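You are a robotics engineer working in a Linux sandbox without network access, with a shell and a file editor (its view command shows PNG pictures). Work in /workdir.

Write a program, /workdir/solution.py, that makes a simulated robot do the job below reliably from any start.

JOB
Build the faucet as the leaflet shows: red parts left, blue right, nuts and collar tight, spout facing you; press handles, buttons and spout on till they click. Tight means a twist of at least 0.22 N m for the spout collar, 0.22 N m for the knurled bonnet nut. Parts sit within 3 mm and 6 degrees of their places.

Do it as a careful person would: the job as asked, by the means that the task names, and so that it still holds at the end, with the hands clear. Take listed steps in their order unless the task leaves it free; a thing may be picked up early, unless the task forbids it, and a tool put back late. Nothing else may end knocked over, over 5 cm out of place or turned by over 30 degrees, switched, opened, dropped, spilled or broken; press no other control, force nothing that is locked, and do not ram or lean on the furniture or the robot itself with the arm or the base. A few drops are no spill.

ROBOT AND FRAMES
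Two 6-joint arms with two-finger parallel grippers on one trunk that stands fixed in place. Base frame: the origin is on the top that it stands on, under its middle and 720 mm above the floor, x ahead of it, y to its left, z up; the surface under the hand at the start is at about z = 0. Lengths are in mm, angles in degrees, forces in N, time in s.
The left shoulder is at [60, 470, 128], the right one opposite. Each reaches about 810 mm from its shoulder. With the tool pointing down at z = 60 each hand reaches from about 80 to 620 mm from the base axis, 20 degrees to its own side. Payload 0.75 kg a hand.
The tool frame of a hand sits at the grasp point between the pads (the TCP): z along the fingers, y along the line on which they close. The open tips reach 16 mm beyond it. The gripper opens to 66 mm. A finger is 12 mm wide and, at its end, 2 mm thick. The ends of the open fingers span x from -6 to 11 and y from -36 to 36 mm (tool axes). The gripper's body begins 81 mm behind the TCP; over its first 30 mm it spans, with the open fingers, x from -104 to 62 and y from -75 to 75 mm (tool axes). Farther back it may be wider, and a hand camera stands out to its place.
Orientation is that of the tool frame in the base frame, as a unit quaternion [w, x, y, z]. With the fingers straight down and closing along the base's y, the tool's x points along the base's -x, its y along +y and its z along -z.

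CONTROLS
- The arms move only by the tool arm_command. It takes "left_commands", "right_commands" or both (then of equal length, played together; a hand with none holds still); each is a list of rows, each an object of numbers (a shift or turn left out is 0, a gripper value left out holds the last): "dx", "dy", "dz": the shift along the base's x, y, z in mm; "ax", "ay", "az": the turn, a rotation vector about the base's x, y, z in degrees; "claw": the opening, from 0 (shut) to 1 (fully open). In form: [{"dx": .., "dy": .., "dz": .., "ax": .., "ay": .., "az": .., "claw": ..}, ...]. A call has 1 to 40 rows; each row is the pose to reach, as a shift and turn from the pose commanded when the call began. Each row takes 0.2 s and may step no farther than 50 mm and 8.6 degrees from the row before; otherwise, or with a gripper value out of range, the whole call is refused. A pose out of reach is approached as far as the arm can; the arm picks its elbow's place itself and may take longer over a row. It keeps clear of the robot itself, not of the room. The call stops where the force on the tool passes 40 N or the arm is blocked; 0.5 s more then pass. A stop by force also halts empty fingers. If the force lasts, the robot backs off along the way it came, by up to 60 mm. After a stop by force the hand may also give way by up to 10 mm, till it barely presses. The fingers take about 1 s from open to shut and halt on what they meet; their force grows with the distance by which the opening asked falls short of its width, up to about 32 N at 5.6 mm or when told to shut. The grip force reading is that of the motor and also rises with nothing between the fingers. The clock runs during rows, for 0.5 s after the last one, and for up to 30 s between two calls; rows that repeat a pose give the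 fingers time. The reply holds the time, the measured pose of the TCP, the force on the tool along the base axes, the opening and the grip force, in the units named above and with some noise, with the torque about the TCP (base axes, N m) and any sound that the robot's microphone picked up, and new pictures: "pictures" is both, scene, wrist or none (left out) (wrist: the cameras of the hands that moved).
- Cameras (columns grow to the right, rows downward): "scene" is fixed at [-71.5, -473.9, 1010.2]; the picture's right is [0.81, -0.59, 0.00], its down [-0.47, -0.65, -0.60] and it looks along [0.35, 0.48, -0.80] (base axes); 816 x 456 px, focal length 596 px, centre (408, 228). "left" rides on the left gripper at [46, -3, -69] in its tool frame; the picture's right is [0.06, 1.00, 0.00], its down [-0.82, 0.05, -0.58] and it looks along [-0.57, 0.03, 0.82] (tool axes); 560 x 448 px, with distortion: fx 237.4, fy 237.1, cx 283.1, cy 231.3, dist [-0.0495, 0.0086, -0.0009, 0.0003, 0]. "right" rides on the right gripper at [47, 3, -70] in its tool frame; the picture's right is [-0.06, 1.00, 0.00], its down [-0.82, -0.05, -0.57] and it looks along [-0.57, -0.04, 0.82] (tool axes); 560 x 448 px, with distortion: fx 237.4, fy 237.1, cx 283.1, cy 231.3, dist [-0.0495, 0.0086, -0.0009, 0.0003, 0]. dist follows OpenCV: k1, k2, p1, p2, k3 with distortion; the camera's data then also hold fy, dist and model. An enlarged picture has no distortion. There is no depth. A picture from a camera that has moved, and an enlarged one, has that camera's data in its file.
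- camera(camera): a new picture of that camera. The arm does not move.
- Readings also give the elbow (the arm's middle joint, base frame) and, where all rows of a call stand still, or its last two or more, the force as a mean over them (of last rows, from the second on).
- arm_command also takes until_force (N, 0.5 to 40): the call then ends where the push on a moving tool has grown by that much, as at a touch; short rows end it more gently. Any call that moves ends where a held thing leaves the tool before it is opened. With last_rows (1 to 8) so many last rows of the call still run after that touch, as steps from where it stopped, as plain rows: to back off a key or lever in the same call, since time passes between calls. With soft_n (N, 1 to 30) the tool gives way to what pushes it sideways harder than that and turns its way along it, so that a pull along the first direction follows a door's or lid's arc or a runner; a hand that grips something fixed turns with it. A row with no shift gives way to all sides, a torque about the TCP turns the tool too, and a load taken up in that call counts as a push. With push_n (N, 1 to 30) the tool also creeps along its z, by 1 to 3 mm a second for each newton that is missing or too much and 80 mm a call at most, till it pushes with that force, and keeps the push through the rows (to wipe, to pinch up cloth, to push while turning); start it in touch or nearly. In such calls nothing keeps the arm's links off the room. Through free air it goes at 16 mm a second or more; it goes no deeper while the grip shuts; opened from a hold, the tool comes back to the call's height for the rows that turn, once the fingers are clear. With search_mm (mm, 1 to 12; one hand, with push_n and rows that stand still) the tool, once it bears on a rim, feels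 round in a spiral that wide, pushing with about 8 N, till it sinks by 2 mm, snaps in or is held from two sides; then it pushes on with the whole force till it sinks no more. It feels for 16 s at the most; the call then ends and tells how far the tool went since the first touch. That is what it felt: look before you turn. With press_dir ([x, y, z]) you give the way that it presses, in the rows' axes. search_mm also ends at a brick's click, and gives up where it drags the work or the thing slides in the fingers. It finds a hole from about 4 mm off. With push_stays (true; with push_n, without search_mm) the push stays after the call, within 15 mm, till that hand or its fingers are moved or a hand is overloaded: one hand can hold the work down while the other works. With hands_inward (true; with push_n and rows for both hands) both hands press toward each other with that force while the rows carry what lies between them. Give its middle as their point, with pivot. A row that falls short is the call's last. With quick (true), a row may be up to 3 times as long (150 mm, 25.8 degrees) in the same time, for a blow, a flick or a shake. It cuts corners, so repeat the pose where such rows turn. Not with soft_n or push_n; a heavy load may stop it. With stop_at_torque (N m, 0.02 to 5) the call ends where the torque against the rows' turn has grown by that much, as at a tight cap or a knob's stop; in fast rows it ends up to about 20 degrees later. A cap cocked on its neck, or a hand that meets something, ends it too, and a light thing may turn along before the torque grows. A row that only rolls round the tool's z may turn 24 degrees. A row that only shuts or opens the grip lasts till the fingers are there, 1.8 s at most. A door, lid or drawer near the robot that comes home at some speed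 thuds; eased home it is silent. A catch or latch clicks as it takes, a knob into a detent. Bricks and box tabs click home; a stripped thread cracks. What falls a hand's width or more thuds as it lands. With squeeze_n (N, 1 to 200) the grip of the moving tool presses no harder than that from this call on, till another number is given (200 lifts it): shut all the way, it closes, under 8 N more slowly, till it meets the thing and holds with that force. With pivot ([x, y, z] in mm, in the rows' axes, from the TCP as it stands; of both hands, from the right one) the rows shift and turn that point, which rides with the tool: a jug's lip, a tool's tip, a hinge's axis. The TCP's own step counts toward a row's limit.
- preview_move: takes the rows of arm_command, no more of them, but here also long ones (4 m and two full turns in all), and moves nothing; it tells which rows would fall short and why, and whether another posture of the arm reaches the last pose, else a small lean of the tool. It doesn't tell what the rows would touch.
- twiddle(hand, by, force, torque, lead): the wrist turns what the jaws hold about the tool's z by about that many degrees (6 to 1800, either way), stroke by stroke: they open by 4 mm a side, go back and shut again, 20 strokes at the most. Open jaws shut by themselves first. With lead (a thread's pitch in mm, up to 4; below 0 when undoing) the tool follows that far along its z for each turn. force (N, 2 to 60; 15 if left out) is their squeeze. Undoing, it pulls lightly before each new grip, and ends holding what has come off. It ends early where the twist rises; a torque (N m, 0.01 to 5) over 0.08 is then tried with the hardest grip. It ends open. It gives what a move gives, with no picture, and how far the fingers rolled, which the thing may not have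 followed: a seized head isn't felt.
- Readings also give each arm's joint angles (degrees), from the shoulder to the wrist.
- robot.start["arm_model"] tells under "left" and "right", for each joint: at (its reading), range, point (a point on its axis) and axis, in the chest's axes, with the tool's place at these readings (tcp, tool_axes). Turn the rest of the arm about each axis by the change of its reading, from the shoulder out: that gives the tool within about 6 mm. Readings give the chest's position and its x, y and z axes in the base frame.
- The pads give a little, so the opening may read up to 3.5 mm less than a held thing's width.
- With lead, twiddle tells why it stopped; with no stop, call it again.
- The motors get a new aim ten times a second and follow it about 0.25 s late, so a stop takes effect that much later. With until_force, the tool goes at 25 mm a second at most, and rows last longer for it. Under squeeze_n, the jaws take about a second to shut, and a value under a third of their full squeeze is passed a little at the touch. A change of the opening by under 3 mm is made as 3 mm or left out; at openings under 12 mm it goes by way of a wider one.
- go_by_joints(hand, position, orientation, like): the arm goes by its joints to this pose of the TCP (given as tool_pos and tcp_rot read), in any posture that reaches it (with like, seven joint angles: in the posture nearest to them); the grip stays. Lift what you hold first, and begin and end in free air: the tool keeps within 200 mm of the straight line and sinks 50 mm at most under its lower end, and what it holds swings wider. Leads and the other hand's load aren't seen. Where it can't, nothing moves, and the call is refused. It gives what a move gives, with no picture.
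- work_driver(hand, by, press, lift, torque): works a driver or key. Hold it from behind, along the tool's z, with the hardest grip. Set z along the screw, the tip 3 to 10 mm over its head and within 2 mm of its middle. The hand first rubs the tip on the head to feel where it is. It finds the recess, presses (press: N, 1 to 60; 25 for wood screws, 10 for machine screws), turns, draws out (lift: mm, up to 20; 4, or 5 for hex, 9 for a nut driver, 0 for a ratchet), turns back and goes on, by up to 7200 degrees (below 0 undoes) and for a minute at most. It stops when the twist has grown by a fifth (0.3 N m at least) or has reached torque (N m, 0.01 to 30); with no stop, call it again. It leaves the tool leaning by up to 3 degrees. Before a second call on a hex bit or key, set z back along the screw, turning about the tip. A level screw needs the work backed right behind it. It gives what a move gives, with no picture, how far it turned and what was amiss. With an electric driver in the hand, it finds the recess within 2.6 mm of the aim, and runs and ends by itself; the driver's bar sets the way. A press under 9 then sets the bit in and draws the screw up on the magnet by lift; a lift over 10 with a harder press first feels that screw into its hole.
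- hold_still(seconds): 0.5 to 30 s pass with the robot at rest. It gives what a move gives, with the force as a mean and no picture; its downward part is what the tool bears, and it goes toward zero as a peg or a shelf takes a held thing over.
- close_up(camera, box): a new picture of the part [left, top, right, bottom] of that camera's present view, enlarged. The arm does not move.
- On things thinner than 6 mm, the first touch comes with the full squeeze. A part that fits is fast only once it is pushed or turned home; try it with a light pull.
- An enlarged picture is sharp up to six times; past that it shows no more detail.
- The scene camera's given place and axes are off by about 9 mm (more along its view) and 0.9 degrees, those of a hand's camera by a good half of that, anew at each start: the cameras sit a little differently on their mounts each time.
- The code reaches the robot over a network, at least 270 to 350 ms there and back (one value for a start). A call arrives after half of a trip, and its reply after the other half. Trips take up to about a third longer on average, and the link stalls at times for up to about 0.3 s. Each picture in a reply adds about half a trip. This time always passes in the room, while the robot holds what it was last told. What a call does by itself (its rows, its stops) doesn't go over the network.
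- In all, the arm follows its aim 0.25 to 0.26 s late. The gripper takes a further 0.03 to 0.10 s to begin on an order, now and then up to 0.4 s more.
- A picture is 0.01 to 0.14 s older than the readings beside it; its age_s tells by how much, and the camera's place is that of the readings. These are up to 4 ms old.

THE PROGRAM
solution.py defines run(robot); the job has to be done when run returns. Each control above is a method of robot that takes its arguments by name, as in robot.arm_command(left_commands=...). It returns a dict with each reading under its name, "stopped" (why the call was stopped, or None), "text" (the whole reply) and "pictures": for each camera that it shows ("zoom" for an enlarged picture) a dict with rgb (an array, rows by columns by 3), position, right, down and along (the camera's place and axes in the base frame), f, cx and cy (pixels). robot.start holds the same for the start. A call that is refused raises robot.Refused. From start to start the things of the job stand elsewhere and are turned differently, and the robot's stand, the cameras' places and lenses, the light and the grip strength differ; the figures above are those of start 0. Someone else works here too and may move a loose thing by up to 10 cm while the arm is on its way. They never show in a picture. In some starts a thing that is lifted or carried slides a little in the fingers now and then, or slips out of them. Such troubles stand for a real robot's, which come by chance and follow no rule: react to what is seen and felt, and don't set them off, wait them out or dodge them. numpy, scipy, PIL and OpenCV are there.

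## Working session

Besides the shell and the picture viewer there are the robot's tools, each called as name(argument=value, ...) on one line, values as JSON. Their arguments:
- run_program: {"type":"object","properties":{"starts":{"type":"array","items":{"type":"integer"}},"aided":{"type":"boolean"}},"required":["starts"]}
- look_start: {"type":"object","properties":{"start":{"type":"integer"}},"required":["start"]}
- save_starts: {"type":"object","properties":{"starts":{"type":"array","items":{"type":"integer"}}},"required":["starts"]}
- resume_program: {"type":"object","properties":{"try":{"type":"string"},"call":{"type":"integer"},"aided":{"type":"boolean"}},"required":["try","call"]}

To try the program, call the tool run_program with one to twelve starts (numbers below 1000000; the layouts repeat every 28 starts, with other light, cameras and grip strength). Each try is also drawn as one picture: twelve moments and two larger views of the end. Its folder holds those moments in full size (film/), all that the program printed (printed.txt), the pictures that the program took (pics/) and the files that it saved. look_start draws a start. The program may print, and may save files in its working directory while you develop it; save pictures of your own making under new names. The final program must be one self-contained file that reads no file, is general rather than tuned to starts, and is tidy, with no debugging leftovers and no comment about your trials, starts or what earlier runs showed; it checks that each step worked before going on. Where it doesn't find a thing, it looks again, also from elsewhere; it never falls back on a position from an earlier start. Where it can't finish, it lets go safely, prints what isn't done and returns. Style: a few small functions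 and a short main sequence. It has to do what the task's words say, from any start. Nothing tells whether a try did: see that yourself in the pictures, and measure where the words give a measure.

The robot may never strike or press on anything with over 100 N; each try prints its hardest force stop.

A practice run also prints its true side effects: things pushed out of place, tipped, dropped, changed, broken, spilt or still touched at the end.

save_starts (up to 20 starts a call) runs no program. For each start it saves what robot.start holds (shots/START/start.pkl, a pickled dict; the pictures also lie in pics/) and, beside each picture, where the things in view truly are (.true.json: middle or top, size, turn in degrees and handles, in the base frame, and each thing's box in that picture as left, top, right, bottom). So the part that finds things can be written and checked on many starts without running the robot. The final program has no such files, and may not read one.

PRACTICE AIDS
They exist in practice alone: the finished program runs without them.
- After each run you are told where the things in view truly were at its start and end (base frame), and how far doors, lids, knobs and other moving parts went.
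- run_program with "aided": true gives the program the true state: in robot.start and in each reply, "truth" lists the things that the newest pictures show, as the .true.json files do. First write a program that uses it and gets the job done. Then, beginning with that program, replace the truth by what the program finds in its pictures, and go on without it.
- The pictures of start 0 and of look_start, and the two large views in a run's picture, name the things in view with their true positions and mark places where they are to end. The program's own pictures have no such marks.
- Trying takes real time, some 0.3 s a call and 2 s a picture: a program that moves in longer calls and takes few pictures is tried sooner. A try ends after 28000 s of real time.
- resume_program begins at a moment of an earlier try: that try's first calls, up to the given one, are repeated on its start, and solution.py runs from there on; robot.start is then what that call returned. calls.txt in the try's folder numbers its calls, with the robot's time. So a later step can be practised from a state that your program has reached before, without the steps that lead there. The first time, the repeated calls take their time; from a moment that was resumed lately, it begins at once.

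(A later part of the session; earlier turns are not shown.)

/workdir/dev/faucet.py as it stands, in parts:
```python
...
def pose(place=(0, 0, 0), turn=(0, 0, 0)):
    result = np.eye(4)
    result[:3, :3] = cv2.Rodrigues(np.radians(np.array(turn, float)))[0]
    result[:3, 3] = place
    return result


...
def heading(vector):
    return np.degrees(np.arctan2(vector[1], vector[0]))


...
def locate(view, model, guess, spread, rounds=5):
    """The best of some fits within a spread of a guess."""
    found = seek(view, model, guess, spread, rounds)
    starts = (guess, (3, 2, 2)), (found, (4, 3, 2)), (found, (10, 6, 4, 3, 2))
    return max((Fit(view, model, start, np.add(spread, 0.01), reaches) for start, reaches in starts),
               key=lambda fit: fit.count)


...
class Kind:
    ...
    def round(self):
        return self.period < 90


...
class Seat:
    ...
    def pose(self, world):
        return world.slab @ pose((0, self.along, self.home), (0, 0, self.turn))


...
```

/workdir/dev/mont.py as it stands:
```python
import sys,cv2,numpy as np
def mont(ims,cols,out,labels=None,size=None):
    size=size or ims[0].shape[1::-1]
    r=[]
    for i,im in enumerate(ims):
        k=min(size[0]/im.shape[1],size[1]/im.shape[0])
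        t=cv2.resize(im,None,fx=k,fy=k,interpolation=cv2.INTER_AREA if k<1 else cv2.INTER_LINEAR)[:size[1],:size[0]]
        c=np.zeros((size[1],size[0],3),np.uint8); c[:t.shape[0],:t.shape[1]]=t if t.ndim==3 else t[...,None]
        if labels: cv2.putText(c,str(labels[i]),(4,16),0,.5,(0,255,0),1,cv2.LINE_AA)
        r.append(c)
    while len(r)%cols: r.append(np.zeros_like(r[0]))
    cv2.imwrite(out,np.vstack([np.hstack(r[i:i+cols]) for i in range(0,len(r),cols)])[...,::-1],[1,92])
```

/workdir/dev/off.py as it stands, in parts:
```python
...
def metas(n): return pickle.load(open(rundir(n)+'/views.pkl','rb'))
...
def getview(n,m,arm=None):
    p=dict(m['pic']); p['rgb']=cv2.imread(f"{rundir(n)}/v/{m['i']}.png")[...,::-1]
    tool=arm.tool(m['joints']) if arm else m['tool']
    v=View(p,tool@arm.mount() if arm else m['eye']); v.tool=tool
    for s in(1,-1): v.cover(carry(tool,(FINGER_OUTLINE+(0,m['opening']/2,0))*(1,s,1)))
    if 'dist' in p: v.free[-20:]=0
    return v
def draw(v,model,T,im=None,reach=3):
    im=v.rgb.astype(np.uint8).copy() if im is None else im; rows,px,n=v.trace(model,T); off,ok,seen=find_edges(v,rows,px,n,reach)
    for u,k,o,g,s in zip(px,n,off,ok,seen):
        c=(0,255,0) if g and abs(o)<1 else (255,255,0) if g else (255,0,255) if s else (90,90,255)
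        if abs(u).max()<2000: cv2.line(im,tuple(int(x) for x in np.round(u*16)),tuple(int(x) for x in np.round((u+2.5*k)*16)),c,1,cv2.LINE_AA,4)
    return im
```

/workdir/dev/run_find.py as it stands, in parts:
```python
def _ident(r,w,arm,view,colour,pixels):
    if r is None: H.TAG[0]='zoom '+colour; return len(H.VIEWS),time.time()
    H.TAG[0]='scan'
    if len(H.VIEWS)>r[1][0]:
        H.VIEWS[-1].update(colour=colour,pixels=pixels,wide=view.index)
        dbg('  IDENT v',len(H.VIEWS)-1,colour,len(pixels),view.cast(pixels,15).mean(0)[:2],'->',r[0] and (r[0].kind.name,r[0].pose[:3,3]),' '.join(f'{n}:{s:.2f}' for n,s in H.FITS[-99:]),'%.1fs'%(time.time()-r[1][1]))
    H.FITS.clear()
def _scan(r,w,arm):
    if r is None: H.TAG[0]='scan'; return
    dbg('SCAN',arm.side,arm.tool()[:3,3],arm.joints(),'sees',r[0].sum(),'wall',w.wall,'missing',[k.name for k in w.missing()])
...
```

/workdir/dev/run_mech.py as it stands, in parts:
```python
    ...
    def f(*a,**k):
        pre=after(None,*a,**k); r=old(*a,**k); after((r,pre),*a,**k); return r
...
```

```bash
cd /workdir; cat dev/stub.py dev/idev.py dev/plans.py dev/off.py dev/sheet.py dev/layouts.py; cat /tmp/body.py; ls runs out; df -h /workdir | tail -1
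```

```text
import faucet as F, numpy as np, glob, json, os
from faucet import *
NAMES={'faucet deck plate':PLATE,'spout collar':COLLAR,'knurled bonnet nut':NUT,'handle dome':DOME,'cross handle':HANDLE,'red valve cartridge':RED_CARTRIDGE,'blue valve cartridge':BLUE_CARTRIDGE,'red index button':RED_BUTTON,'blue index button':BLUE_BUTTON,'gooseneck spout':SPOUT,'faucet parts block':BLOCK,'leaflet':LEAFLET}
def things_from(truths):
    out=[]
    for t in truths:
        k=NAMES.get(t['name']); c=np.array(t['centre'])
        if k is None: continue
        T=pose((c[0],c[1],t['foot_top_z'][0]),(0,0,t['yaw'] if k.spins or k in(BLOCK,LEAFLET,SPOUT) else 0))
        if k is LEAFLET: T=T@about('z',90)@pose((-96,0,0))
        if k is BLOCK: T=T@about('z',90)
        if k is SPOUT: T=T@about('z',-90)@pose((-55,0,0))
        if not any(o.kind is k and norm(o.pose[:2,3]-T[:2,3])<15 for o in out): out.append(Thing(k,T))
    return out
def all_truth(R): return [t for l in R.log for t in (l[3].get('truth') or [])]+list(R.start.get('truth') or [])
def show(R,word):
    tr=R.close_up(camera='scene',box=[0,0,816,456]).get('truth') or []
    return [(t['name'],t['centre'],t['yaw'],t['tilt'],t['foot_top_z']) for t in tr if word in t['name']]
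"""idev.py RUN:START... : re-run identification on the recorded zooms"""
from off import *
import stub, harness
def truths(r):
    return stub.things_from([t for l in logs(r) for t in (l[3].get('truth') or [])])
if __name__=='__main__':
  res={}
  for r in sys.argv[1:]:
    M=metas(r); T=truths(r)
    for m in M:
        if 'pixels' not in m: continue
        wide=getview(r,M[m['wide']]); close=getview(r,m); px=m['pixels']
        inner=cv2.erode(table_pixels(wide,-1000).astype(np.uint8),np.ones((7,7)),borderValue=0)>0
        if not inner[px[:,1],px[:,0]].all(): continue
        tries=[(k,g) for k in dict.fromkeys(KIT) if k.colour==m['colour'] for g in guesses(wide,k,px)]
        if not tries: continue
        c=[t for t in T if t.kind.colour==m['colour'] and norm(wide.cast(px,t.kind.mark).mean(0)[:2]-t.pose[:2,3])<(35 if t.kind.period<360 else 100) and any(k is t.kind for k,g in tries)]
        t0=time.time()
        fits=[(k,locate(close,k.edges,g,(7,7,3,0,0,{15:0,90:25,360:2}[k.period]))) for k,g in tries]
        res.setdefault(c[0].kind.name if c else 'none',[]).append(f"{r}/{m['i']} "+' '.join(f"{k.name.split()[-1][:3]}{f.share*100:.0f}/{f.count}" for k,f in fits))
  for k,v in res.items(): print(k,' | '.join(v))
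from off import *
import harness, copy
L=pickle.load(open('out/layouts.pkl','rb')); K={k.name:k for k in vars(F).values() if isinstance(k,Kind)}
def world_of(s):
    w=state(13,'surveyed')
    for a in w.arms: a.error=a.error*0
    c,T=L[s]; w.slab=pose((*c,50)); w.things=[Thing(K[n],p) for n,p in T]; w.ceiling=0; w.wall=min(-600,c[1]-700); w.pictures=[]
    return w
if __name__=='__main__':
  for s in map(int,sys.argv[1:]):
    w=world_of(s); out=[]; t0=time.time()
    for seat in SEATS:
        c=[t for t in w.things if t.kind is seat.kind and not t.fitted]
        if not c: w.things.append(Thing(seat.kind,seat.pose(w))); w.things[-1].fitted=True; continue
        t=choose(w,seat); o=seat.kind.name.split()[-1][:3]+':'
        for n in range(4):
            try: m,direct=plan(w,t,seat.pose(w),seat.entry-seat.home+28)
            except Trouble: o+='FAIL'; break
            o+=f"{m.arm.side[0].upper()}{m.cost:.0f}"+(f"/{180-tilt(m.grip.tool):.0f}" if tilt(m.grip.tool)<179 else '')+('' if direct else '>'); t.pose=m.goal
            if direct: break
        t.pose=seat.pose(w); t.fitted=True; out.append(o)
    print(s,f'y{w.slab[1,3]:.0f}',' '.join(out),'%.0fs'%(time.time()-t0),flush=True)
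"""offline helpers"""
import sys,pickle,time; sys.path.insert(0,'/workdir/dev')
import numpy as np, cv2, build
build_src=build.source(); open('/workdir/dev/faucet.py','w').write(build_src)
import faucet as F
from faucet import *
from mont import mont
np.set_printoptions(precision=2,suppress=True,linewidth=190)
import glob
def rundir(n):
    a,_,b=str(n).partition(':'); return glob.glob(f'/workdir/runs/{int(a):03d}_start{b or "*"}')[0]
def metas(n): return pickle.load(open(rundir(n)+'/views.pkl','rb'))
def logs(n): return pickle.load(open(rundir(n)+'/log.pkl','rb'))
def state(n,name):
    import harness
    return harness.load(rundir(n)+f'/state_{name}.pkl')[1]
def getview(n,m,arm=None):
    p=dict(m['pic']); p['rgb']=cv2.imread(f"{rundir(n)}/v/{m['i']}.png")[...,::-1]
    tool=arm.tool(m['joints']) if arm else m['tool']
    v=View(p,tool@arm.mount() if arm else m['eye']); v.tool=tool
    for s in(1,-1): v.cover(carry(tool,(FINGER_OUTLINE+(0,m['opening']/2,0))*(1,s,1)))
    if 'dist' in p: v.free[-20:]=0
    return v
def draw(v,model,T,im=None,reach=3):
    im=v.rgb.astype(np.uint8).copy() if im is None else im; rows,px,n=v.trace(model,T); off,ok,seen=find_edges(v,rows,px,n,reach)
    for u,k,o,g,s in zip(px,n,off,ok,seen):
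        c=(0,255,0) if g and abs(o)<1 else (255,255,0) if g else (255,0,255) if s else (90,90,255)
        if abs(u).max()<2000: cv2.line(im,tuple(int(x) for x in np.round(u*16)),tuple(int(x) for x in np.round((u+2.5*k)*16)),c,1,cv2.LINE_AA,4)
    return im
"""sheet.py RUN [first last] : montage of the views of a run"""
from off import *
n=sys.argv[1]; M=metas(n)
sel=[int(a) for a in sys.argv[2].split(',')] if len(sys.argv)>2 and ',' in sys.argv[2] else range(int(sys.argv[2]),min(int(sys.argv[3]),len(M))) if len(sys.argv)>3 else range(len(M))
ims=[cv2.imread(f"{rundir(n)}/v/{i}.png")[...,::-1] for i in sel]
c=4 if len(ims)>6 else 3 if len(ims)>4 else 2
mont(ims,c,'/workdir/out/s.jpg',[f"{i} {M[i]['tag']}" for i in sel],(400,320) if c==4 else (520,416))
from off import *
import json, stub
out={}
for s in range(28):
    tr=[]
    for k in (s,s+28):
        for cam in ('scene','left','right'):
            try: tr+=json.load(open(f'shots/{k}/pics/000_{cam}.true.json'))['things']
            except FileNotFoundError: pass
    T=stub.things_from(tr)
    d=pickle.load(open(f'shots/{s}/start.pkl','rb')); p=d['pictures']['scene']
    E=np.eye(4); E[:3,:3]=np.c_[p['right'],p['down'],p['along']]; E[:3,3]=p['position']
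    v=View(p,E); v.grain=1
    blk=[t for t in T if t.kind is BLOCK]; sp=[t for t in T if t.kind is SPOUT][0]
    if not blk: blk=[Thing(BLOCK,sp.pose@inv(SOCKET))]; blk[0].pose=pose((*blk[0].pose[:2,3],0),(0,0,heading(blk[0].pose[:,0]))); T+=blk
    f=max((locate(v,slab_edges,pose((290,blk[0].pose[1,3]+dy,50)),(15,15,3,1,1,2),7) for dy in (230,260,290,320)),key=lambda f:f.count)
    # correct by the true boxes
    off=[]
    for t in json.load(open(f'shots/{s}/pics/000_scene.true.json'))['things']:
        if t['size'][0]<60 and t['size'][2]<70 and 'box' in t:
            b=np.array(t['box'],float); off.append(np.array(t['centre'][:2])-v.cast(np.array([(b[:2]+b[2:])/2]),t['centre'][2])[0,:2])
    c=v.cast(v.project(f.pose[None,:3,3]),50)[0,:2]+np.median(off,0)
    if not any(t.kind is LEAFLET for t in T): T.append(Thing(LEAFLET,pose((500,c[1],0))))
    kinds=[t.kind for t in T]
    print(s,c,'%.2f'%f.share,[k.name for k in dict.fromkeys(KIT) if kinds.count(k)!=KIT.count(k)],c[1]-blk[0].pose[1,3])
    out[s]=(c,[(t.kind.name,t.pose) for t in T])
pickle.dump(out,open('out/layouts.pkl','wb'))
def _slab(r,w,arm,p):
    if r is None: H.TAG[0]='slab'; return
    dbg('slab',arm.side,r[0],w.slab is not None and w.slab[:2,3],arm.joints())
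wrapf(F,'sight_slab',_slab)
def main(R):
    w=World(R); survey(w); score(R,w); H.snapshot(w,'surveyed')
out:
a.jpg
b.jpg
ba0.pkl
ba1.pkl
cal0.pkl
fing.pkl
layouts.pkl
m0.jpg
m005.jpg
m010.jpg
m011.jpg
m12.jpg
m18.jpg
m24.jpg
m6.jpg
s.jpg

runs:
003_start0
004_start0
005_start0
006_start0
007_start4
008_start4
009_start4
010_start0
011_start0
012_start0
013_start0
014_start0
015_start0
016_start0
017_start0
018_start0
019_start0
020_start0
021_start0
022_start0
023_start0
024_start0
025_start0
026_start1
026_start3
027_start2
027_start27
/dev/vda        252G  2.4G   79G   3% /
```

View /workdir/start0/pics/000_scene.png

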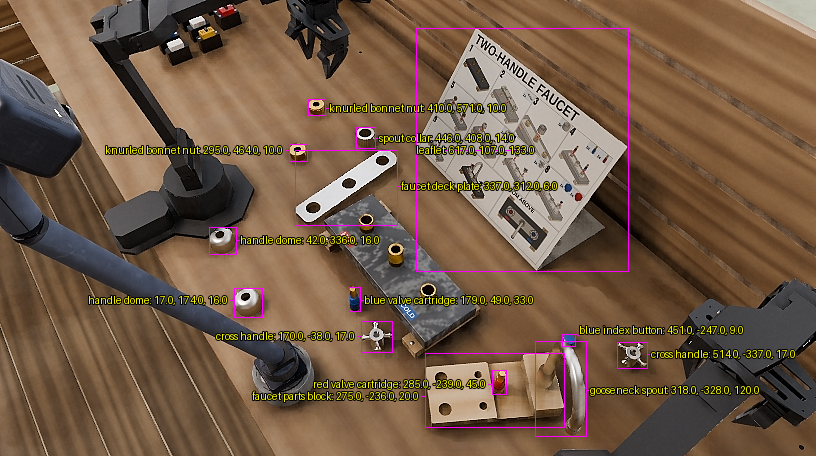

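```bash
cd /workdir; python3 - <<'E'
s=open('dev/run_find.py').read()
a=s.index('def _ident'); b=s.index('def _scan')
s=s[:a]+'''def _ident(r,arm,tries):
    if r is None: H.TAG[0]='zoom '+tries[0][0].colour; H.FITS.clear(); return len(H.VIEWS),time.time()
    H.TAG[0]='scan'
    H.VIEWS[-1].update(tries=[(k.name,g) for k,g in tries])
    dbg('  IDENT v',len(H.VIEWS)-1,tries[0][0].colour,tries[0][1][:2,3],'->',r[0] and (r[0][0].name,r[0][1].pose[:3,3]),' '.join(f'{n}:{s:.2f}' for n,s in H.FITS[-99:]),'%.1fs'%(time.time()-r[1][1]))
    H.FITS.clear()
'''+s[b:]
open('dev/run_find.py','w').write(s)
E
dev/mk
```

```text
(no output)
```

run_program(starts=[2,27], aided=true)

```text
start 2: the program ran to its end; ended at 222 s after 71 calls; force stops 0; side effects: none; picture: runs/028_start2/film.png
truly, at the start (base frame, mm): faucet deck plate middle [86.0, 259.0, 6.0], turned 168.0 degrees; red valve cartridge middle [141.0, -65.0, 33.0], turned -91.0 degrees; handle dome middle [109.0, -8.0, 16.0], turned 176.0 degrees; blue valve cartridge middle [356.0, -435.0, 33.0], turned -44.0 degrees; handle dome middle [495.0, 430.0, 16.0], turned -86.0 degrees; spout collar middle [376.0, 147.0, 14.0], turned -139.0 degrees; knurled bonnet nut middle [297.0, 416.0, 10.0], turned -91.0 degrees; cross handle middle [39.0, -290.0, 17.0], turned 178.0 degrees; red index button middle [256.0, -334.0, 9.0], turned -148.0 degrees; knurled bonnet nut middle [388.0, 362.0, 10.0], turned 159.0 degrees; cross handle middle [372.0, -106.0, 17.0], turned 105.0 degrees; blue index button middle [131.0, -268.0, 9.0], turned 0.0 degrees; gooseneck spout middle [387.0, -282.0, 120.0], turned 9.0 degrees; faucet parts block middle [294.0, -241.0, 20.0], turned -81.0 degrees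; leaflet middle [542.0, 38.0, 133.0], turned -90.0 degrees
truly, at the end (base frame, mm): faucet deck plate middle [86.0, 259.0, 6.0], turned 168.0 degrees; red valve cartridge middle [141.0, -65.0, 33.0], turned -91.0 degrees; handle dome middle [109.0, -8.0, 16.0], turned 176.0 degrees; blue valve cartridge middle [356.0, -435.0, 33.0], turned -44.0 degrees; handle dome middle [495.0, 430.0, 16.0], turned -86.0 degrees; spout collar middle [376.0, 147.0, 14.0], turned -139.0 degrees; knurled bonnet nut middle [297.0, 416.0, 10.0], turned -91.0 degrees; cross handle middle [39.0, -290.0, 17.0], turned 178.0 degrees; red index button middle [256.0, -334.0, 9.0], turned -148.0 degrees; knurled bonnet nut middle [388.0, 362.0, 10.0], turned 159.0 degrees; cross handle middle [372.0, -106.0, 17.0], turned 105.0 degrees; blue index button middle [131.0, -268.0, 9.0], turned 0.0 degrees; gooseneck spout middle [387.0, -282.0, 120.0], turned 9.0 degrees; leaflet middle [542.0, 38.0, 133.0], turned -90.0 degrees; faucet parts block middle [294.0, -241.0, 20.0], turned -81.0 degrees

start 27: the program ran to its end; ended at 400 s after 138 calls; force stops 0; side effects: none; picture: runs/028_start27/film.png
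truly, at the start (base frame, mm): faucet deck plate middle [426.0, 225.0, 6.0], turned -91.0 degrees; red valve cartridge middle [361.0, -296.0, 33.0], turned -178.0 degrees; handle dome middle [117.0, -78.0, 16.0], turned 133.0 degrees; blue valve cartridge middle [275.0, -563.0, 33.0], turned 132.0 degrees; handle dome middle [163.0, 11.0, 16.0], turned -97.0 degrees; spout collar middle [444.0, 31.0, 14.0], turned -78.0 degrees; knurled bonnet nut middle [243.0, 248.0, 10.0], turned 47.0 degrees; cross handle middle [129.0, -631.0, 17.0], turned 146.0 degrees; knurled bonnet nut middle [344.0, 124.0, 10.0], turned -121.0 degrees; cross handle middle [336.0, -754.0, 17.0], turned -163.0 degrees; blue index button middle [504.0, -477.0, 9.0], turned -38.0 degrees; gooseneck spout middle [408.0, -551.0, 120.0], turned 1.0 degrees; leaflet middle [564.0, -221.0, 133.0], turned -89.0 degrees; faucet parts block middle [323.0, -496.0, 20.0], turned -89.0 degrees
truly, at the end (base frame, mm): faucet deck plate middle [426.0, 225.0, 6.0], turned -91.0 degrees; red valve cartridge middle [361.0, -296.0, 33.0], turned -178.0 degrees; handle dome middle [117.0, -78.0, 16.0], turned 133.0 degrees; blue valve cartridge middle [275.0, -563.0, 33.0], turned 132.0 degrees; handle dome middle [163.0, 11.0, 16.0], turned -97.0 degrees; spout collar middle [444.0, 31.0, 14.0], turned -78.0 degrees; knurled bonnet nut middle [243.0, 248.0, 10.0], turned 47.0 degrees; cross handle middle [129.0, -631.0, 17.0], turned 146.0 degrees; red index button middle [185.0, -479.0, 9.0], turned 62.0 degrees; cross handle middle [336.0, -754.0, 17.0], turned -163.0 degrees; blue index button middle [504.0, -477.0, 9.0], turned -38.0 degrees; gooseneck spout middle [408.0, -551.0, 120.0], turned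 1.0 degrees; faucet parts block middle [323.0, -496.0, 20.0], turned -89.0 degrees; leaflet middle [564.0, -221.0, 133.0], turned -89.0 degrees
```

```bash
cd /workdir; cut -c1-250 runs/028_start2/dbg.txt; echo; cut -c1-250 runs/028_start27/dbg.txt
```

```text
[3 5s] slab right True [250.52   3.15] [ 57.45  17.68  42.46   0.5  120.06  46.05]
[5 12s] slab right True [249.63   3.25] [ 50.82  25.35  36.34  20.83 113.89 -49.1 ]
[7 20s] slab right True [249.06   4.16] [ 87.33  19.61  44.05 -19.   112.91 123.12]
[10 32s] slab right True [247.92   5.02] [  67.56   10.71   55.66    2.31  100.12 -109.64]
[14 47s] slab left False [247.92   5.02] [-70.88  13.97  52.74   1.   104.79 -46.58]
[16 53s] slab left False [247.92   5.02] [-48.61  20.91  42.24 -20.39 113.06  52.9 ]
[18 62s] slab left True [247.9    5.04] [ -88.74   19.76   42.98   19.3   113.74 -123.52]
[21 73s] slab left True [247.7    5.06] [-65.16   9.39  54.58  -2.51 100.73 111.64]
[26 89s]   IDENT v 11 pale [ 306.43 -249.7 ] -> ('block', array([ 306.85, -249.18,    2.37])) lock:0.64 lock:0.17 lock:0.31 lock:0.29 1.7s
[27 89s]   IDENT v 12 red [154.33 -77.71] -> ('red cartridge', array([153.46, -76.05,  -3.41])) idge:0.54 tton:0.55 1.5s
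[28 89s]   IDENT v 13 red [ 268.02 -342.86] -> ('red button', array([ 268.94, -341.61,   -1.2 ])) idge:0.36 tton:0.98 1.5s
[29 89s]   IDENT v 14 blue [ 369.81 -443.26] -> ('blue cartridge', array([ 371.92, -445.18,   -4.33])) idge:0.50 tton:0.53 1.4s
[30 89s]   IDENT v 15 blue [ 144.86 -278.07] -> ('blue button', array([ 144.27, -275.54,   -3.23])) idge:0.24 tton:0.86 1.3s
[31 89s]   IDENT v 16 grey [  54.58 -298.53] -> ('handle', array([  52.19, -297.74,   -6.76])) llar:0.20 dome:0.15 ndle:0.52 1.9s
[32 89s]   IDENT v 17 grey [122.44 -22.48] -> ('dome', array([120.4 , -13.37, -11.48])) llar:0.22 dome:0.42 ndle:0.14 1.8s
[33 89s]   IDENT v 18 grey [ 383.05 -112.06] -> ('handle', array([ 384.29, -111.98,    1.26])) llar:0.20 dome:0.18 ndle:0.52 2.0s
[33 89s] SCAN right [ 276.06 -285.26  288.64] [ 40.88  -0.34  81.16   0.09 119.88   2.88] sees 100 wall -725 missing ['deck plate', 'nut', 'collar', 'dome']
[37 108s]   IDENT v 20 grey [383.09 153.39] -> ('collar', array([384.37, 151.74,  -5.24])) llar:0.63 dome:0.22 ndle:0.16 1.4s
[38 108s]   IDENT v 21 brass [305.71 418.96] -> ('nut', array([306.59, 421.36,   1.78])) nut:0.63 1.1s
[38 108s] SCAN left [274.88 287.66 286.46] [-40.12  -1.82  82.72  -0.61 117.3   -3.73] sees 109 wall -725 missing ['deck plate', 'nut', 'dome']
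[42 116s]   IDENT v 23 grey [ 603.89 -147.6 ] -> None late:0.18 late:0.15 late:0.14 late:0.09 1.9s
[42 116s] SCAN right [ 226.66 -408.59  290.92] [ 20.55 -20.8  101.22   0.08 119.88   2.64] sees 112 wall -725 missing ['deck plate', 'nut', 'dome']
[45 122s]   IDENT v 25 grey [ 85.87 284.6 ] -> ('deck plate', array([ 86.96, 274.54, -12.31])) late:0.79 late:0.16 late:0.28 late:0.86 1.8s
[46 122s]   IDENT v 26 grey [493.99 446.1 ] -> ('dome', array([499.31, 444.13,  -5.75])) llar:0.33 dome:0.50 ndle:0.19 1.7s
[47 122s]   IDENT v 27 brass [384.01 379.07] -> ('nut', array([388.94, 376.62,  -3.93])) nut:0.71 1.0s
[47 122s] SCAN left [239.21 467.93 291.41] [ -0.14 -20.99 101.01  -0.41 118.28  -3.64] sees 92 wall -725 missing []
[49 132s] slab right True [247.31   5.89] [66.57 25.42 65.76 -0.7  90.32 41.07]
[51 139s] slab right True [246.32   6.13] [ 83.91  44.    32.24 -19.71 109.36 -48.91]
[54 151s] slab right True [243.8    7.37] [ 55.07  20.83  76.15  19.79  79.92 113.11]
[56 160s] slab right True [232.02  14.07] [73.53 40.28 39.   -0.89 94.52 -7.27]
[58 167s] slab right True [230.87  13.36] [  70.79   35.31   42.97   -0.7   112.62 -125.01]
[62 184s] slab left True [230.81  13.21] [-69.51  17.92  75.48   3.1   85.9  -43.3 ]
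[64 191s] slab left True [230.69  13.02] [-84.99  33.46  49.52  21.   100.42  46.32]
[67 203s] slab left True [230.85  11.51] [ -56.62   17.19   80.04  -18.49   77.76 -113.98]
[69 212s] slab left True [231.87  11.57] [-72.82  29.79  56.01   1.2   86.31   7.68]
[71 221s] slab left True [231.9   11.44] [-70.06  33.38  46.28   1.51 110.13 125.35]
[71 221s] SCORE leaflet 21,z0,a0; block 1,z0,a1; spout 3,z0,a1; red cartridge 8,z0; red button 1,z0; blue cartridge 3,z0; blue button 3,z0; handle 5,z0,a0; dome 9,z0; handle 3,z0,a1; collar 18,z0; nut 16,z0; deck plate 30,z0,a-180; dome 30,z0; nut 31
[71 221s] SNAP surveyed
[71 221s] real 124.90821385383606

[3 8s] slab right True [ 287.93 -235.46] [ 58.3   17.41  43.83  -0.2  119.17  46.4 ]
[5 14s] slab right True [ 287.88 -246.25] [ 21.87  -0.67  71.07  16.   116.   -58.73]
[8 24s] slab right True [ 288.21 -245.62] [ 68.2   -2.36  73.78 -14.91 114.78 131.28]
[11 36s] slab right True [ 287.82 -243.71] [  41.45  -10.13   77.77    1.5   108.56 -112.85]
[14 50s]       slide [ 2.41  5.16 13.38] miss [ 0.39 -0.26  5.02 -0.63  0.    0.14] F [-0.4 -0.6 -6.2] {}
[15 51s] slab left True [ 287.82 -243.63] [-73.54  24.73  33.78   0.17  90.69 -15.64]
[17 58s] slab left True [ 287.75 -243.56] [-40.56   7.09  66.74 -35.52  83.8   74.15]
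[19 66s] slab left True [ 287.56 -242.95] [-76.32  32.82  20.07   3.51 102.01 -81.8 ]
[22 76s] slab left True [ 286.67 -241.4 ] [-69.68  19.4   48.54  -3.25  79.16 113.32]
[27 93s]   IDENT v 11 pale [ 322.25 -498.33] -> ('block', array([ 323.12, -497.99,    3.91])) lock:0.69 lock:0.16 lock:0.33 lock:0.26 1.8s
[28 93s]   IDENT v 12 red [ 185.95 -480.84] -> ('red cartridge', array([ 186.92, -480.  ,   -0.  ])) idge:0.38 tton:0.86 1.3s
[29 93s]   IDENT v 13 blue [ 504.67 -480.37] -> ('blue button', array([ 506.89, -480.04,    1.05])) idge:0.20 tton:0.83 1.4s
[30 93s]   IDENT v 14 blue [ 274.87 -562.92] -> ('blue cartridge', array([ 276.84, -565.85,   -2.12])) idge:0.61 tton:0.56 1.2s
[31 93s]   IDENT v 15 grey [ 127.65 -632.53] -> ('handle', array([ 128.46, -634.26,   -3.17])) llar:0.21 dome:0.17 ndle:0.46 2.0s
[31 93s] SCAN right [ 240.45 -469.39  290.44] [  0.88 -20.25 101.09  -0.81 119.05   1.87] sees 82 wall -965 missing ['deck plate', 'red button', 'nut', 'collar', 'dome', 'handle']
[34 103s]   IDENT v 17 grey [228.97 676.82] -> None llar:0.19 dome:0.20 ndle:0.13 1.6s
[35 103s]   IDENT v 18 brass [326.49 682.47] -> None nut:0.22 1.2s
[35 103s] SCAN left [228.63 409.17 292.45] [-19.21 -20.58 100.63  -1.1  121.25  -0.21] sees 84 wall -965 missing ['deck plate', 'red button', 'nut', 'collar', 'dome', 'handle']
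[38 110s]   IDENT v 20 grey [119.84 -76.19] -> ('dome', array([118.73, -77.26,  -0.48])) llar:0.22 dome:0.55 ndle:0.17 1.5s
[39 110s]   IDENT v 21 grey [164.52  14.49] -> ('dome', array([164.07,  10.74,  -3.69])) llar:0.22 dome:0.55 ndle:0.16 1.7s
[40 110s]   IDENT v 22 brass [248.76 246.77] -> ('nut', array([246.48, 248.54,  -1.95])) nut:0.72 1.1s
[41 110s]   IDENT v 23 brass [342.41 130.42] -> ('nut', array([346.17, 124.3 ,  -0.76])) nut:0.68 0.9s
[41 110s] SCAN left [275.43 288.77 285.97] [-39.51 -13.52  93.26  -0.9  102.46   0.19] sees 81 wall -965 missing ['deck plate', 'red button', 'collar', 'handle']
[45 121s]   IDENT v 25 grey [447.12  32.3 ] -> ('collar', array([444.69,  27.45,   2.11])) llar:0.72 dome:0.17 ndle:0.16 1.7s
[45 121s] SCAN right [ 276.52 -289.32  290.12] [ 40.8   -0.72  81.45  -1.3  119.66   1.6 ] sees 63 wall -965 missing ['deck plate', 'red button', 'handle']
[48 129s] SCAN left [322.09 376.49 289.35] [-18.82 -14.58  93.62  -1.3  102.36   0.38] sees 86 wall -965 missing ['deck plate', 'red button', 'handle']
[52 135s]   IDENT v 28 red [ 376.58 -288.86] -> ('red cartridge', array([ 362.21, -298.14,   -0.24])) idge:0.49 tton:0.26 1.2s
[53 135s]   IDENT v 29 grey [ 336.75 -758.28] -> ('handle', array([ 336.51, -758.26,   -0.54])) llar:0.25 dome:0.11 ndle:0.44 1.6s
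[53 135s] SCAN right [ 197.34 -586.67  292.14] [-39.82 -20.28 100.82  -0.71 119.46   1.07] sees 71 wall -965 missing ['deck plate', 'red button']
[56 143s]   IDENT v 31 grey [430.79 222.4 ] -> ('deck plate', array([431.16, 222.64,  -1.82])) late:0.77 late:0.80 late:0.73 late:0.74 1.8s
[56 143s] SCAN left [289.46  70.6  283.04] [ -59.55    8.57   70.1    -0.71   84.73 -140.35] sees 78 wall -965 missing ['red button']
[59 154s] SCAN right [ 228.55 -407.31  291.43] [ 21.17 -20.33 100.95  -0.91 119.18   2.16] sees 71 wall -965 missing ['red button']
[61 160s] SCAN left [272.83 653.36 290.15] [ 41.76 -13.13  92.09  -1.5  104.14 141.05] sees 85 wall -965 missing ['red button']
[64 165s]   IDENT v 35 red [ 374.22 -299.18] -> ('red cartridge', array([ 362.58, -298.53,   -0.5 ])) idge:0.58 tton:0.46 1.2s
[64 165s] SCAN right [ 252.2  -138.68  285.4 ] [ 60.7    6.35  71.09  -1.2  103.06   2.  ] sees 53 wall -965 missing ['red button']
[66 172s] SCAN right [ 521.89 -469.28  289.53] [  0.95  26.51  40.04  -1.2  113.65   1.74] sees 36 wall -965 missing ['red button']
[70 181s]   IDENT v 38 red [ 361.16 -297.09] -> ('red cartridge', array([ 361.86, -297.69,   -0.12])) idge:0.70 tton:0.70 1.3s
[70 181s] SCAN right [ 323.21 -374.72  290.04] [  20.88  -26.84  106.32   -1.26   80.82 -138.63] sees 63 wall -965 missing ['red button']
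[72 186s] SCAN right [ 415.33 -174.45  281.87] [  40.58    8.07   71.69   -1.19   80.94 -138.52] sees 51 wall -965 missing ['red button']
[75 198s] SCAN right [137.52 -19.56 293.32] [ 81.31   7.39  70.43  -1.9   82.69 142.41] sees 66 wall -965 missing ['red button']
[77 205s] SCAN right [ 339.63 -471.84  297.14] [ -0.41 -13.53  91.47   0.2  102.56  70.49] sees 43 wall -965 missing ['red button']
[79 210s] SCAN left [228.91 408.6  292.77] [-19.38 -45.67 116.09  -1.04  90.88 140.03] sees 96 wall -965 missing ['red button']
[81 214s] SCAN right [ 276.14 -654.03  288.94] [-39.7   -0.36  81.35  -0.9  119.81   1.8 ] sees 74 wall -965 missing ['red button']
[83 220s] SCAN left [200.79 225.17 284.36] [-59.82 -25.54 105.77  -0.42  83.27  -0.22] sees 64 wall -985 missing ['red button']
[88 234s]   IDENT v 46 red [ 365.75 -296.13] -> ('red cartridge', array([ 361.52, -297.28,   -3.74])) idge:0.62 tton:0.63 1.5s
[88 234s] SCAN right [ 416.76 -339.99  289.82] [  20.38   -8.32   89.93   -0.19   78.69 -138.82] sees 32 wall -985 missing ['red button']
[90 241s] SCAN right [  90.64 -289.97  297.15] [ 82.01 -18.3   98.64  -2.1  121.66   2.3 ] sees 61 wall -985 missing ['red button']
[93 249s] SCAN left [350.7  226.58 288.04] [-39.29   5.53  71.23  -1.   105.34   0.21] sees 75 wall -985 missing ['red button']
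[96 255s] SCAN right [ 339.41 -471.55  289.72] [  0.69  -1.22  82.18  -1.31 119.64   1.59] sees 58 wall -985 missing ['red button']
[98 259s] SCAN left [227.8  532.16 292.05] [ 20.95 -20.77 100.86  -1.08 121.21   0.16] sees 94 wall -985 missing ['red button']
[100 266s] SCAN left [249.66 137.99 283.71] [-59.52   6.12  71.3   -1.1  104.78  -0.02] sees 72 wall -985 missing ['red button']
[105 278s]   IDENT v 53 red [ 367.28 -296.6 ] -> ('red cartridge', array([ 362.47, -298.12,    1.37])) idge:0.62 tton:0.67 1.3s
[105 278s] SCAN right [ 490.96 -310.67  289.75] [  21.1    25.67   41.4    -1.1   113.03 -138.4 ] sees 22 wall -985 missing ['red button']
[109 293s]   IDENT v 55 red [ 364.53 -294.61] -> ('red cartridge', array([ 362.52, -299.2 ,    1.68])) idge:0.67 tton:0.63 1.2s
[109 293s] SCAN right [ 437.07 -470.82  291.25] [  1.44  -7.19  87.92  -2.48  82.07 142.74] sees 52 wall -985 missing ['red button']
[111 302s] SCAN left [324.47 374.4  291.37] [-19.13 -12.92  91.65  -1.2  104.28 140.47] sees 94 wall -985 missing ['red button']
[113 307s] SCAN left [248.86 139.18 284.51] [-60.     6.23  71.01  -0.2  105.46  69.7 ] sees 80 wall -985 missing ['red button']
[117 317s]   IDENT v 59 red [ 363.48 -297.74] -> ('red cartridge', array([ 362.43, -297.83,    1.17])) idge:0.69 tton:0.60 1.3s
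[117 317s] SCAN right [ 415.35 -169.97  284.66] [ 41.04   8.81  70.16  -1.28  81.74 141.94] sees 34 wall -985 missing ['red button']
[119 325s] SCAN right [ 224.48 -528.35  294.69] [-17.83 -46.9  116.6   -1.75  89.39 142.58] sees 72 wall -985 missing ['red button']
[121 333s] slab right True [ 287.55 -240.73] [ 38.46 -11.45 112.83  -0.9   79.92  40.26]
[123 340s] slab right True [ 287.16 -240.79] [ 67.51  -1.26 101.13 -18.4   88.43 -36.7 ]
[126 352s] slab right True [ 287.01 -240.86] [ 22.77 -12.77 118.69  21.09  74.88  99.5 ]
[128 361s] slab right True [ 286.87 -240.89] [52.36  3.45 95.65 -0.3  83.21 -8.84]
[130 370s] slab right True [ 286.88 -240.86] [  41.22    8.84   88.02    0.01  104.34 -127.58]
[134 388s]       slide [ 7.2   1.78 19.66] miss [ 2.31 -0.18  4.78 -0.34 -0.26  0.09] F [-0.9 -0.7 -4.9] {}
[135 389s] slab left True [ 287.42 -240.72] [-69.78  44.31  38.67  -1.41  67.92 -38.48]
[137 397s] slab left True [ 287.66 -241.15] [-84.6   49.47  37.5   26.57  65.42  36.66]
[138 397s] Traceback (most recent call last):
  File "solution.py", line 11, in run
    try: main(R)
         ~~~~^^^
  File "solution.py", line 63, in main
    w=World(R); survey(w); score(R,w); H.snapshot(w,'surveyed')
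                ~~~~~~^^^
  File "/workdir/dev/faucet.py", line 977, in survey
    study_slab(world, arm, LOW_LOOKS)
    ~~~~~~~~~~^^^^^^^^^^^^^^^^^^^^^^^
  File "/workdir/dev/faucet.py", line 798, in study_slab
    travel(world, arm, viewpoint(world, arm, target, distance, out, aside * arm.sign, roll * arm.sign))
    ~~~~~~^^^^^^^^^^^^^^^^^^^^^^^^^^^^^^^^^^^^^^^^^^^^^^^^^^^^^^^^^^^^^^^^^^^^^^^^^^^^^^^^^^^^^^^^^^^^^
  File "/workdir/dev/faucet.py", line 720, in travel
    fly(world, arm, goal, opening)
    ~~~^^^^^^^^^^^^^^^^^^^^^^^^^^^
  File "/workdir/dev/faucet.py", line 706, in fly
    arm.follow(max(choices, key=lambda choice: choice[0])[1][1:], 28 if arm.load else 32, opening)
    ~~~~~~~~~~^^^^^^^^^^^^^^^^^^^^^^^^^^^^^^^^^^^^^^^^^^^^^^^^^^^^^^^^^^^^^^^^^^^^^^^^^^^^^^^^^^^^
  File "/workdir/dev/faucet.py", line 601, in follow
    reply = self.steer(stops[first:first + 26], opening)
  File "/workdir/dev/faucet.py", line 577, in steer
    reply = self.send(rows, opening, **options)
  File "/workdir/dev/faucet.py", line 568, in send
    return self.link('arm_command', **{f'{self.side}_commands': rows}, **options)
           ~~~~~~~~~^^^^^^^^^^^^^^^^^^^^^^^^^^^^^^^^^^^^^^^^^^^^^^^^^^^^^^^^^^^^^
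  File "/workdir/dev/faucet.py", line 502, in __call__
    raise Trouble(f'{control} was refused: {refusal}') from None
faucet.Trouble: arm_command was refused: row 1 steps farther than a row can; nothing moved

[138 397s] real 203.34024858474731
```

```bash
cd /workdir; cat > /tmp/t.py <<'E'
from off import *
K={k.name:k for k in vars(F).values() if isinstance(k,Kind)}
ims=[]
for r,i in (('28:27',31),('28:2',25)):
    m=metas(r)[i]; v=getview(r,m)
    fits=[locate(v,K[n].edges,g,(7,7,3,0,0,2)) for n,g in m['tries']]
    print([(f.count,round(f.share,2),round(heading(f.pose[:,0]))) for f in fits])
    ims+=[draw(v,plate_edges,max(fits,key=lambda f:f.count).pose),v.rgb.astype(np.uint8)]
mont(ims,2,'out/s.jpg',None,(700,560))
E
dev/py /tmp/t.py
```

```text
[(np.int64(115), np.float64(0.77), 89), (np.int64(119), np.float64(0.8), 89), (np.int64(109), np.float64(0.73), -91), (np.int64(111), np.float64(0.74), -91)]
[(np.int64(84), np.float64(0.79), 168), (np.int64(14), np.float64(0.16), 168), (np.int64(27), np.float64(0.28), -12), (np.int64(88), np.float64(0.86), -12)]
```

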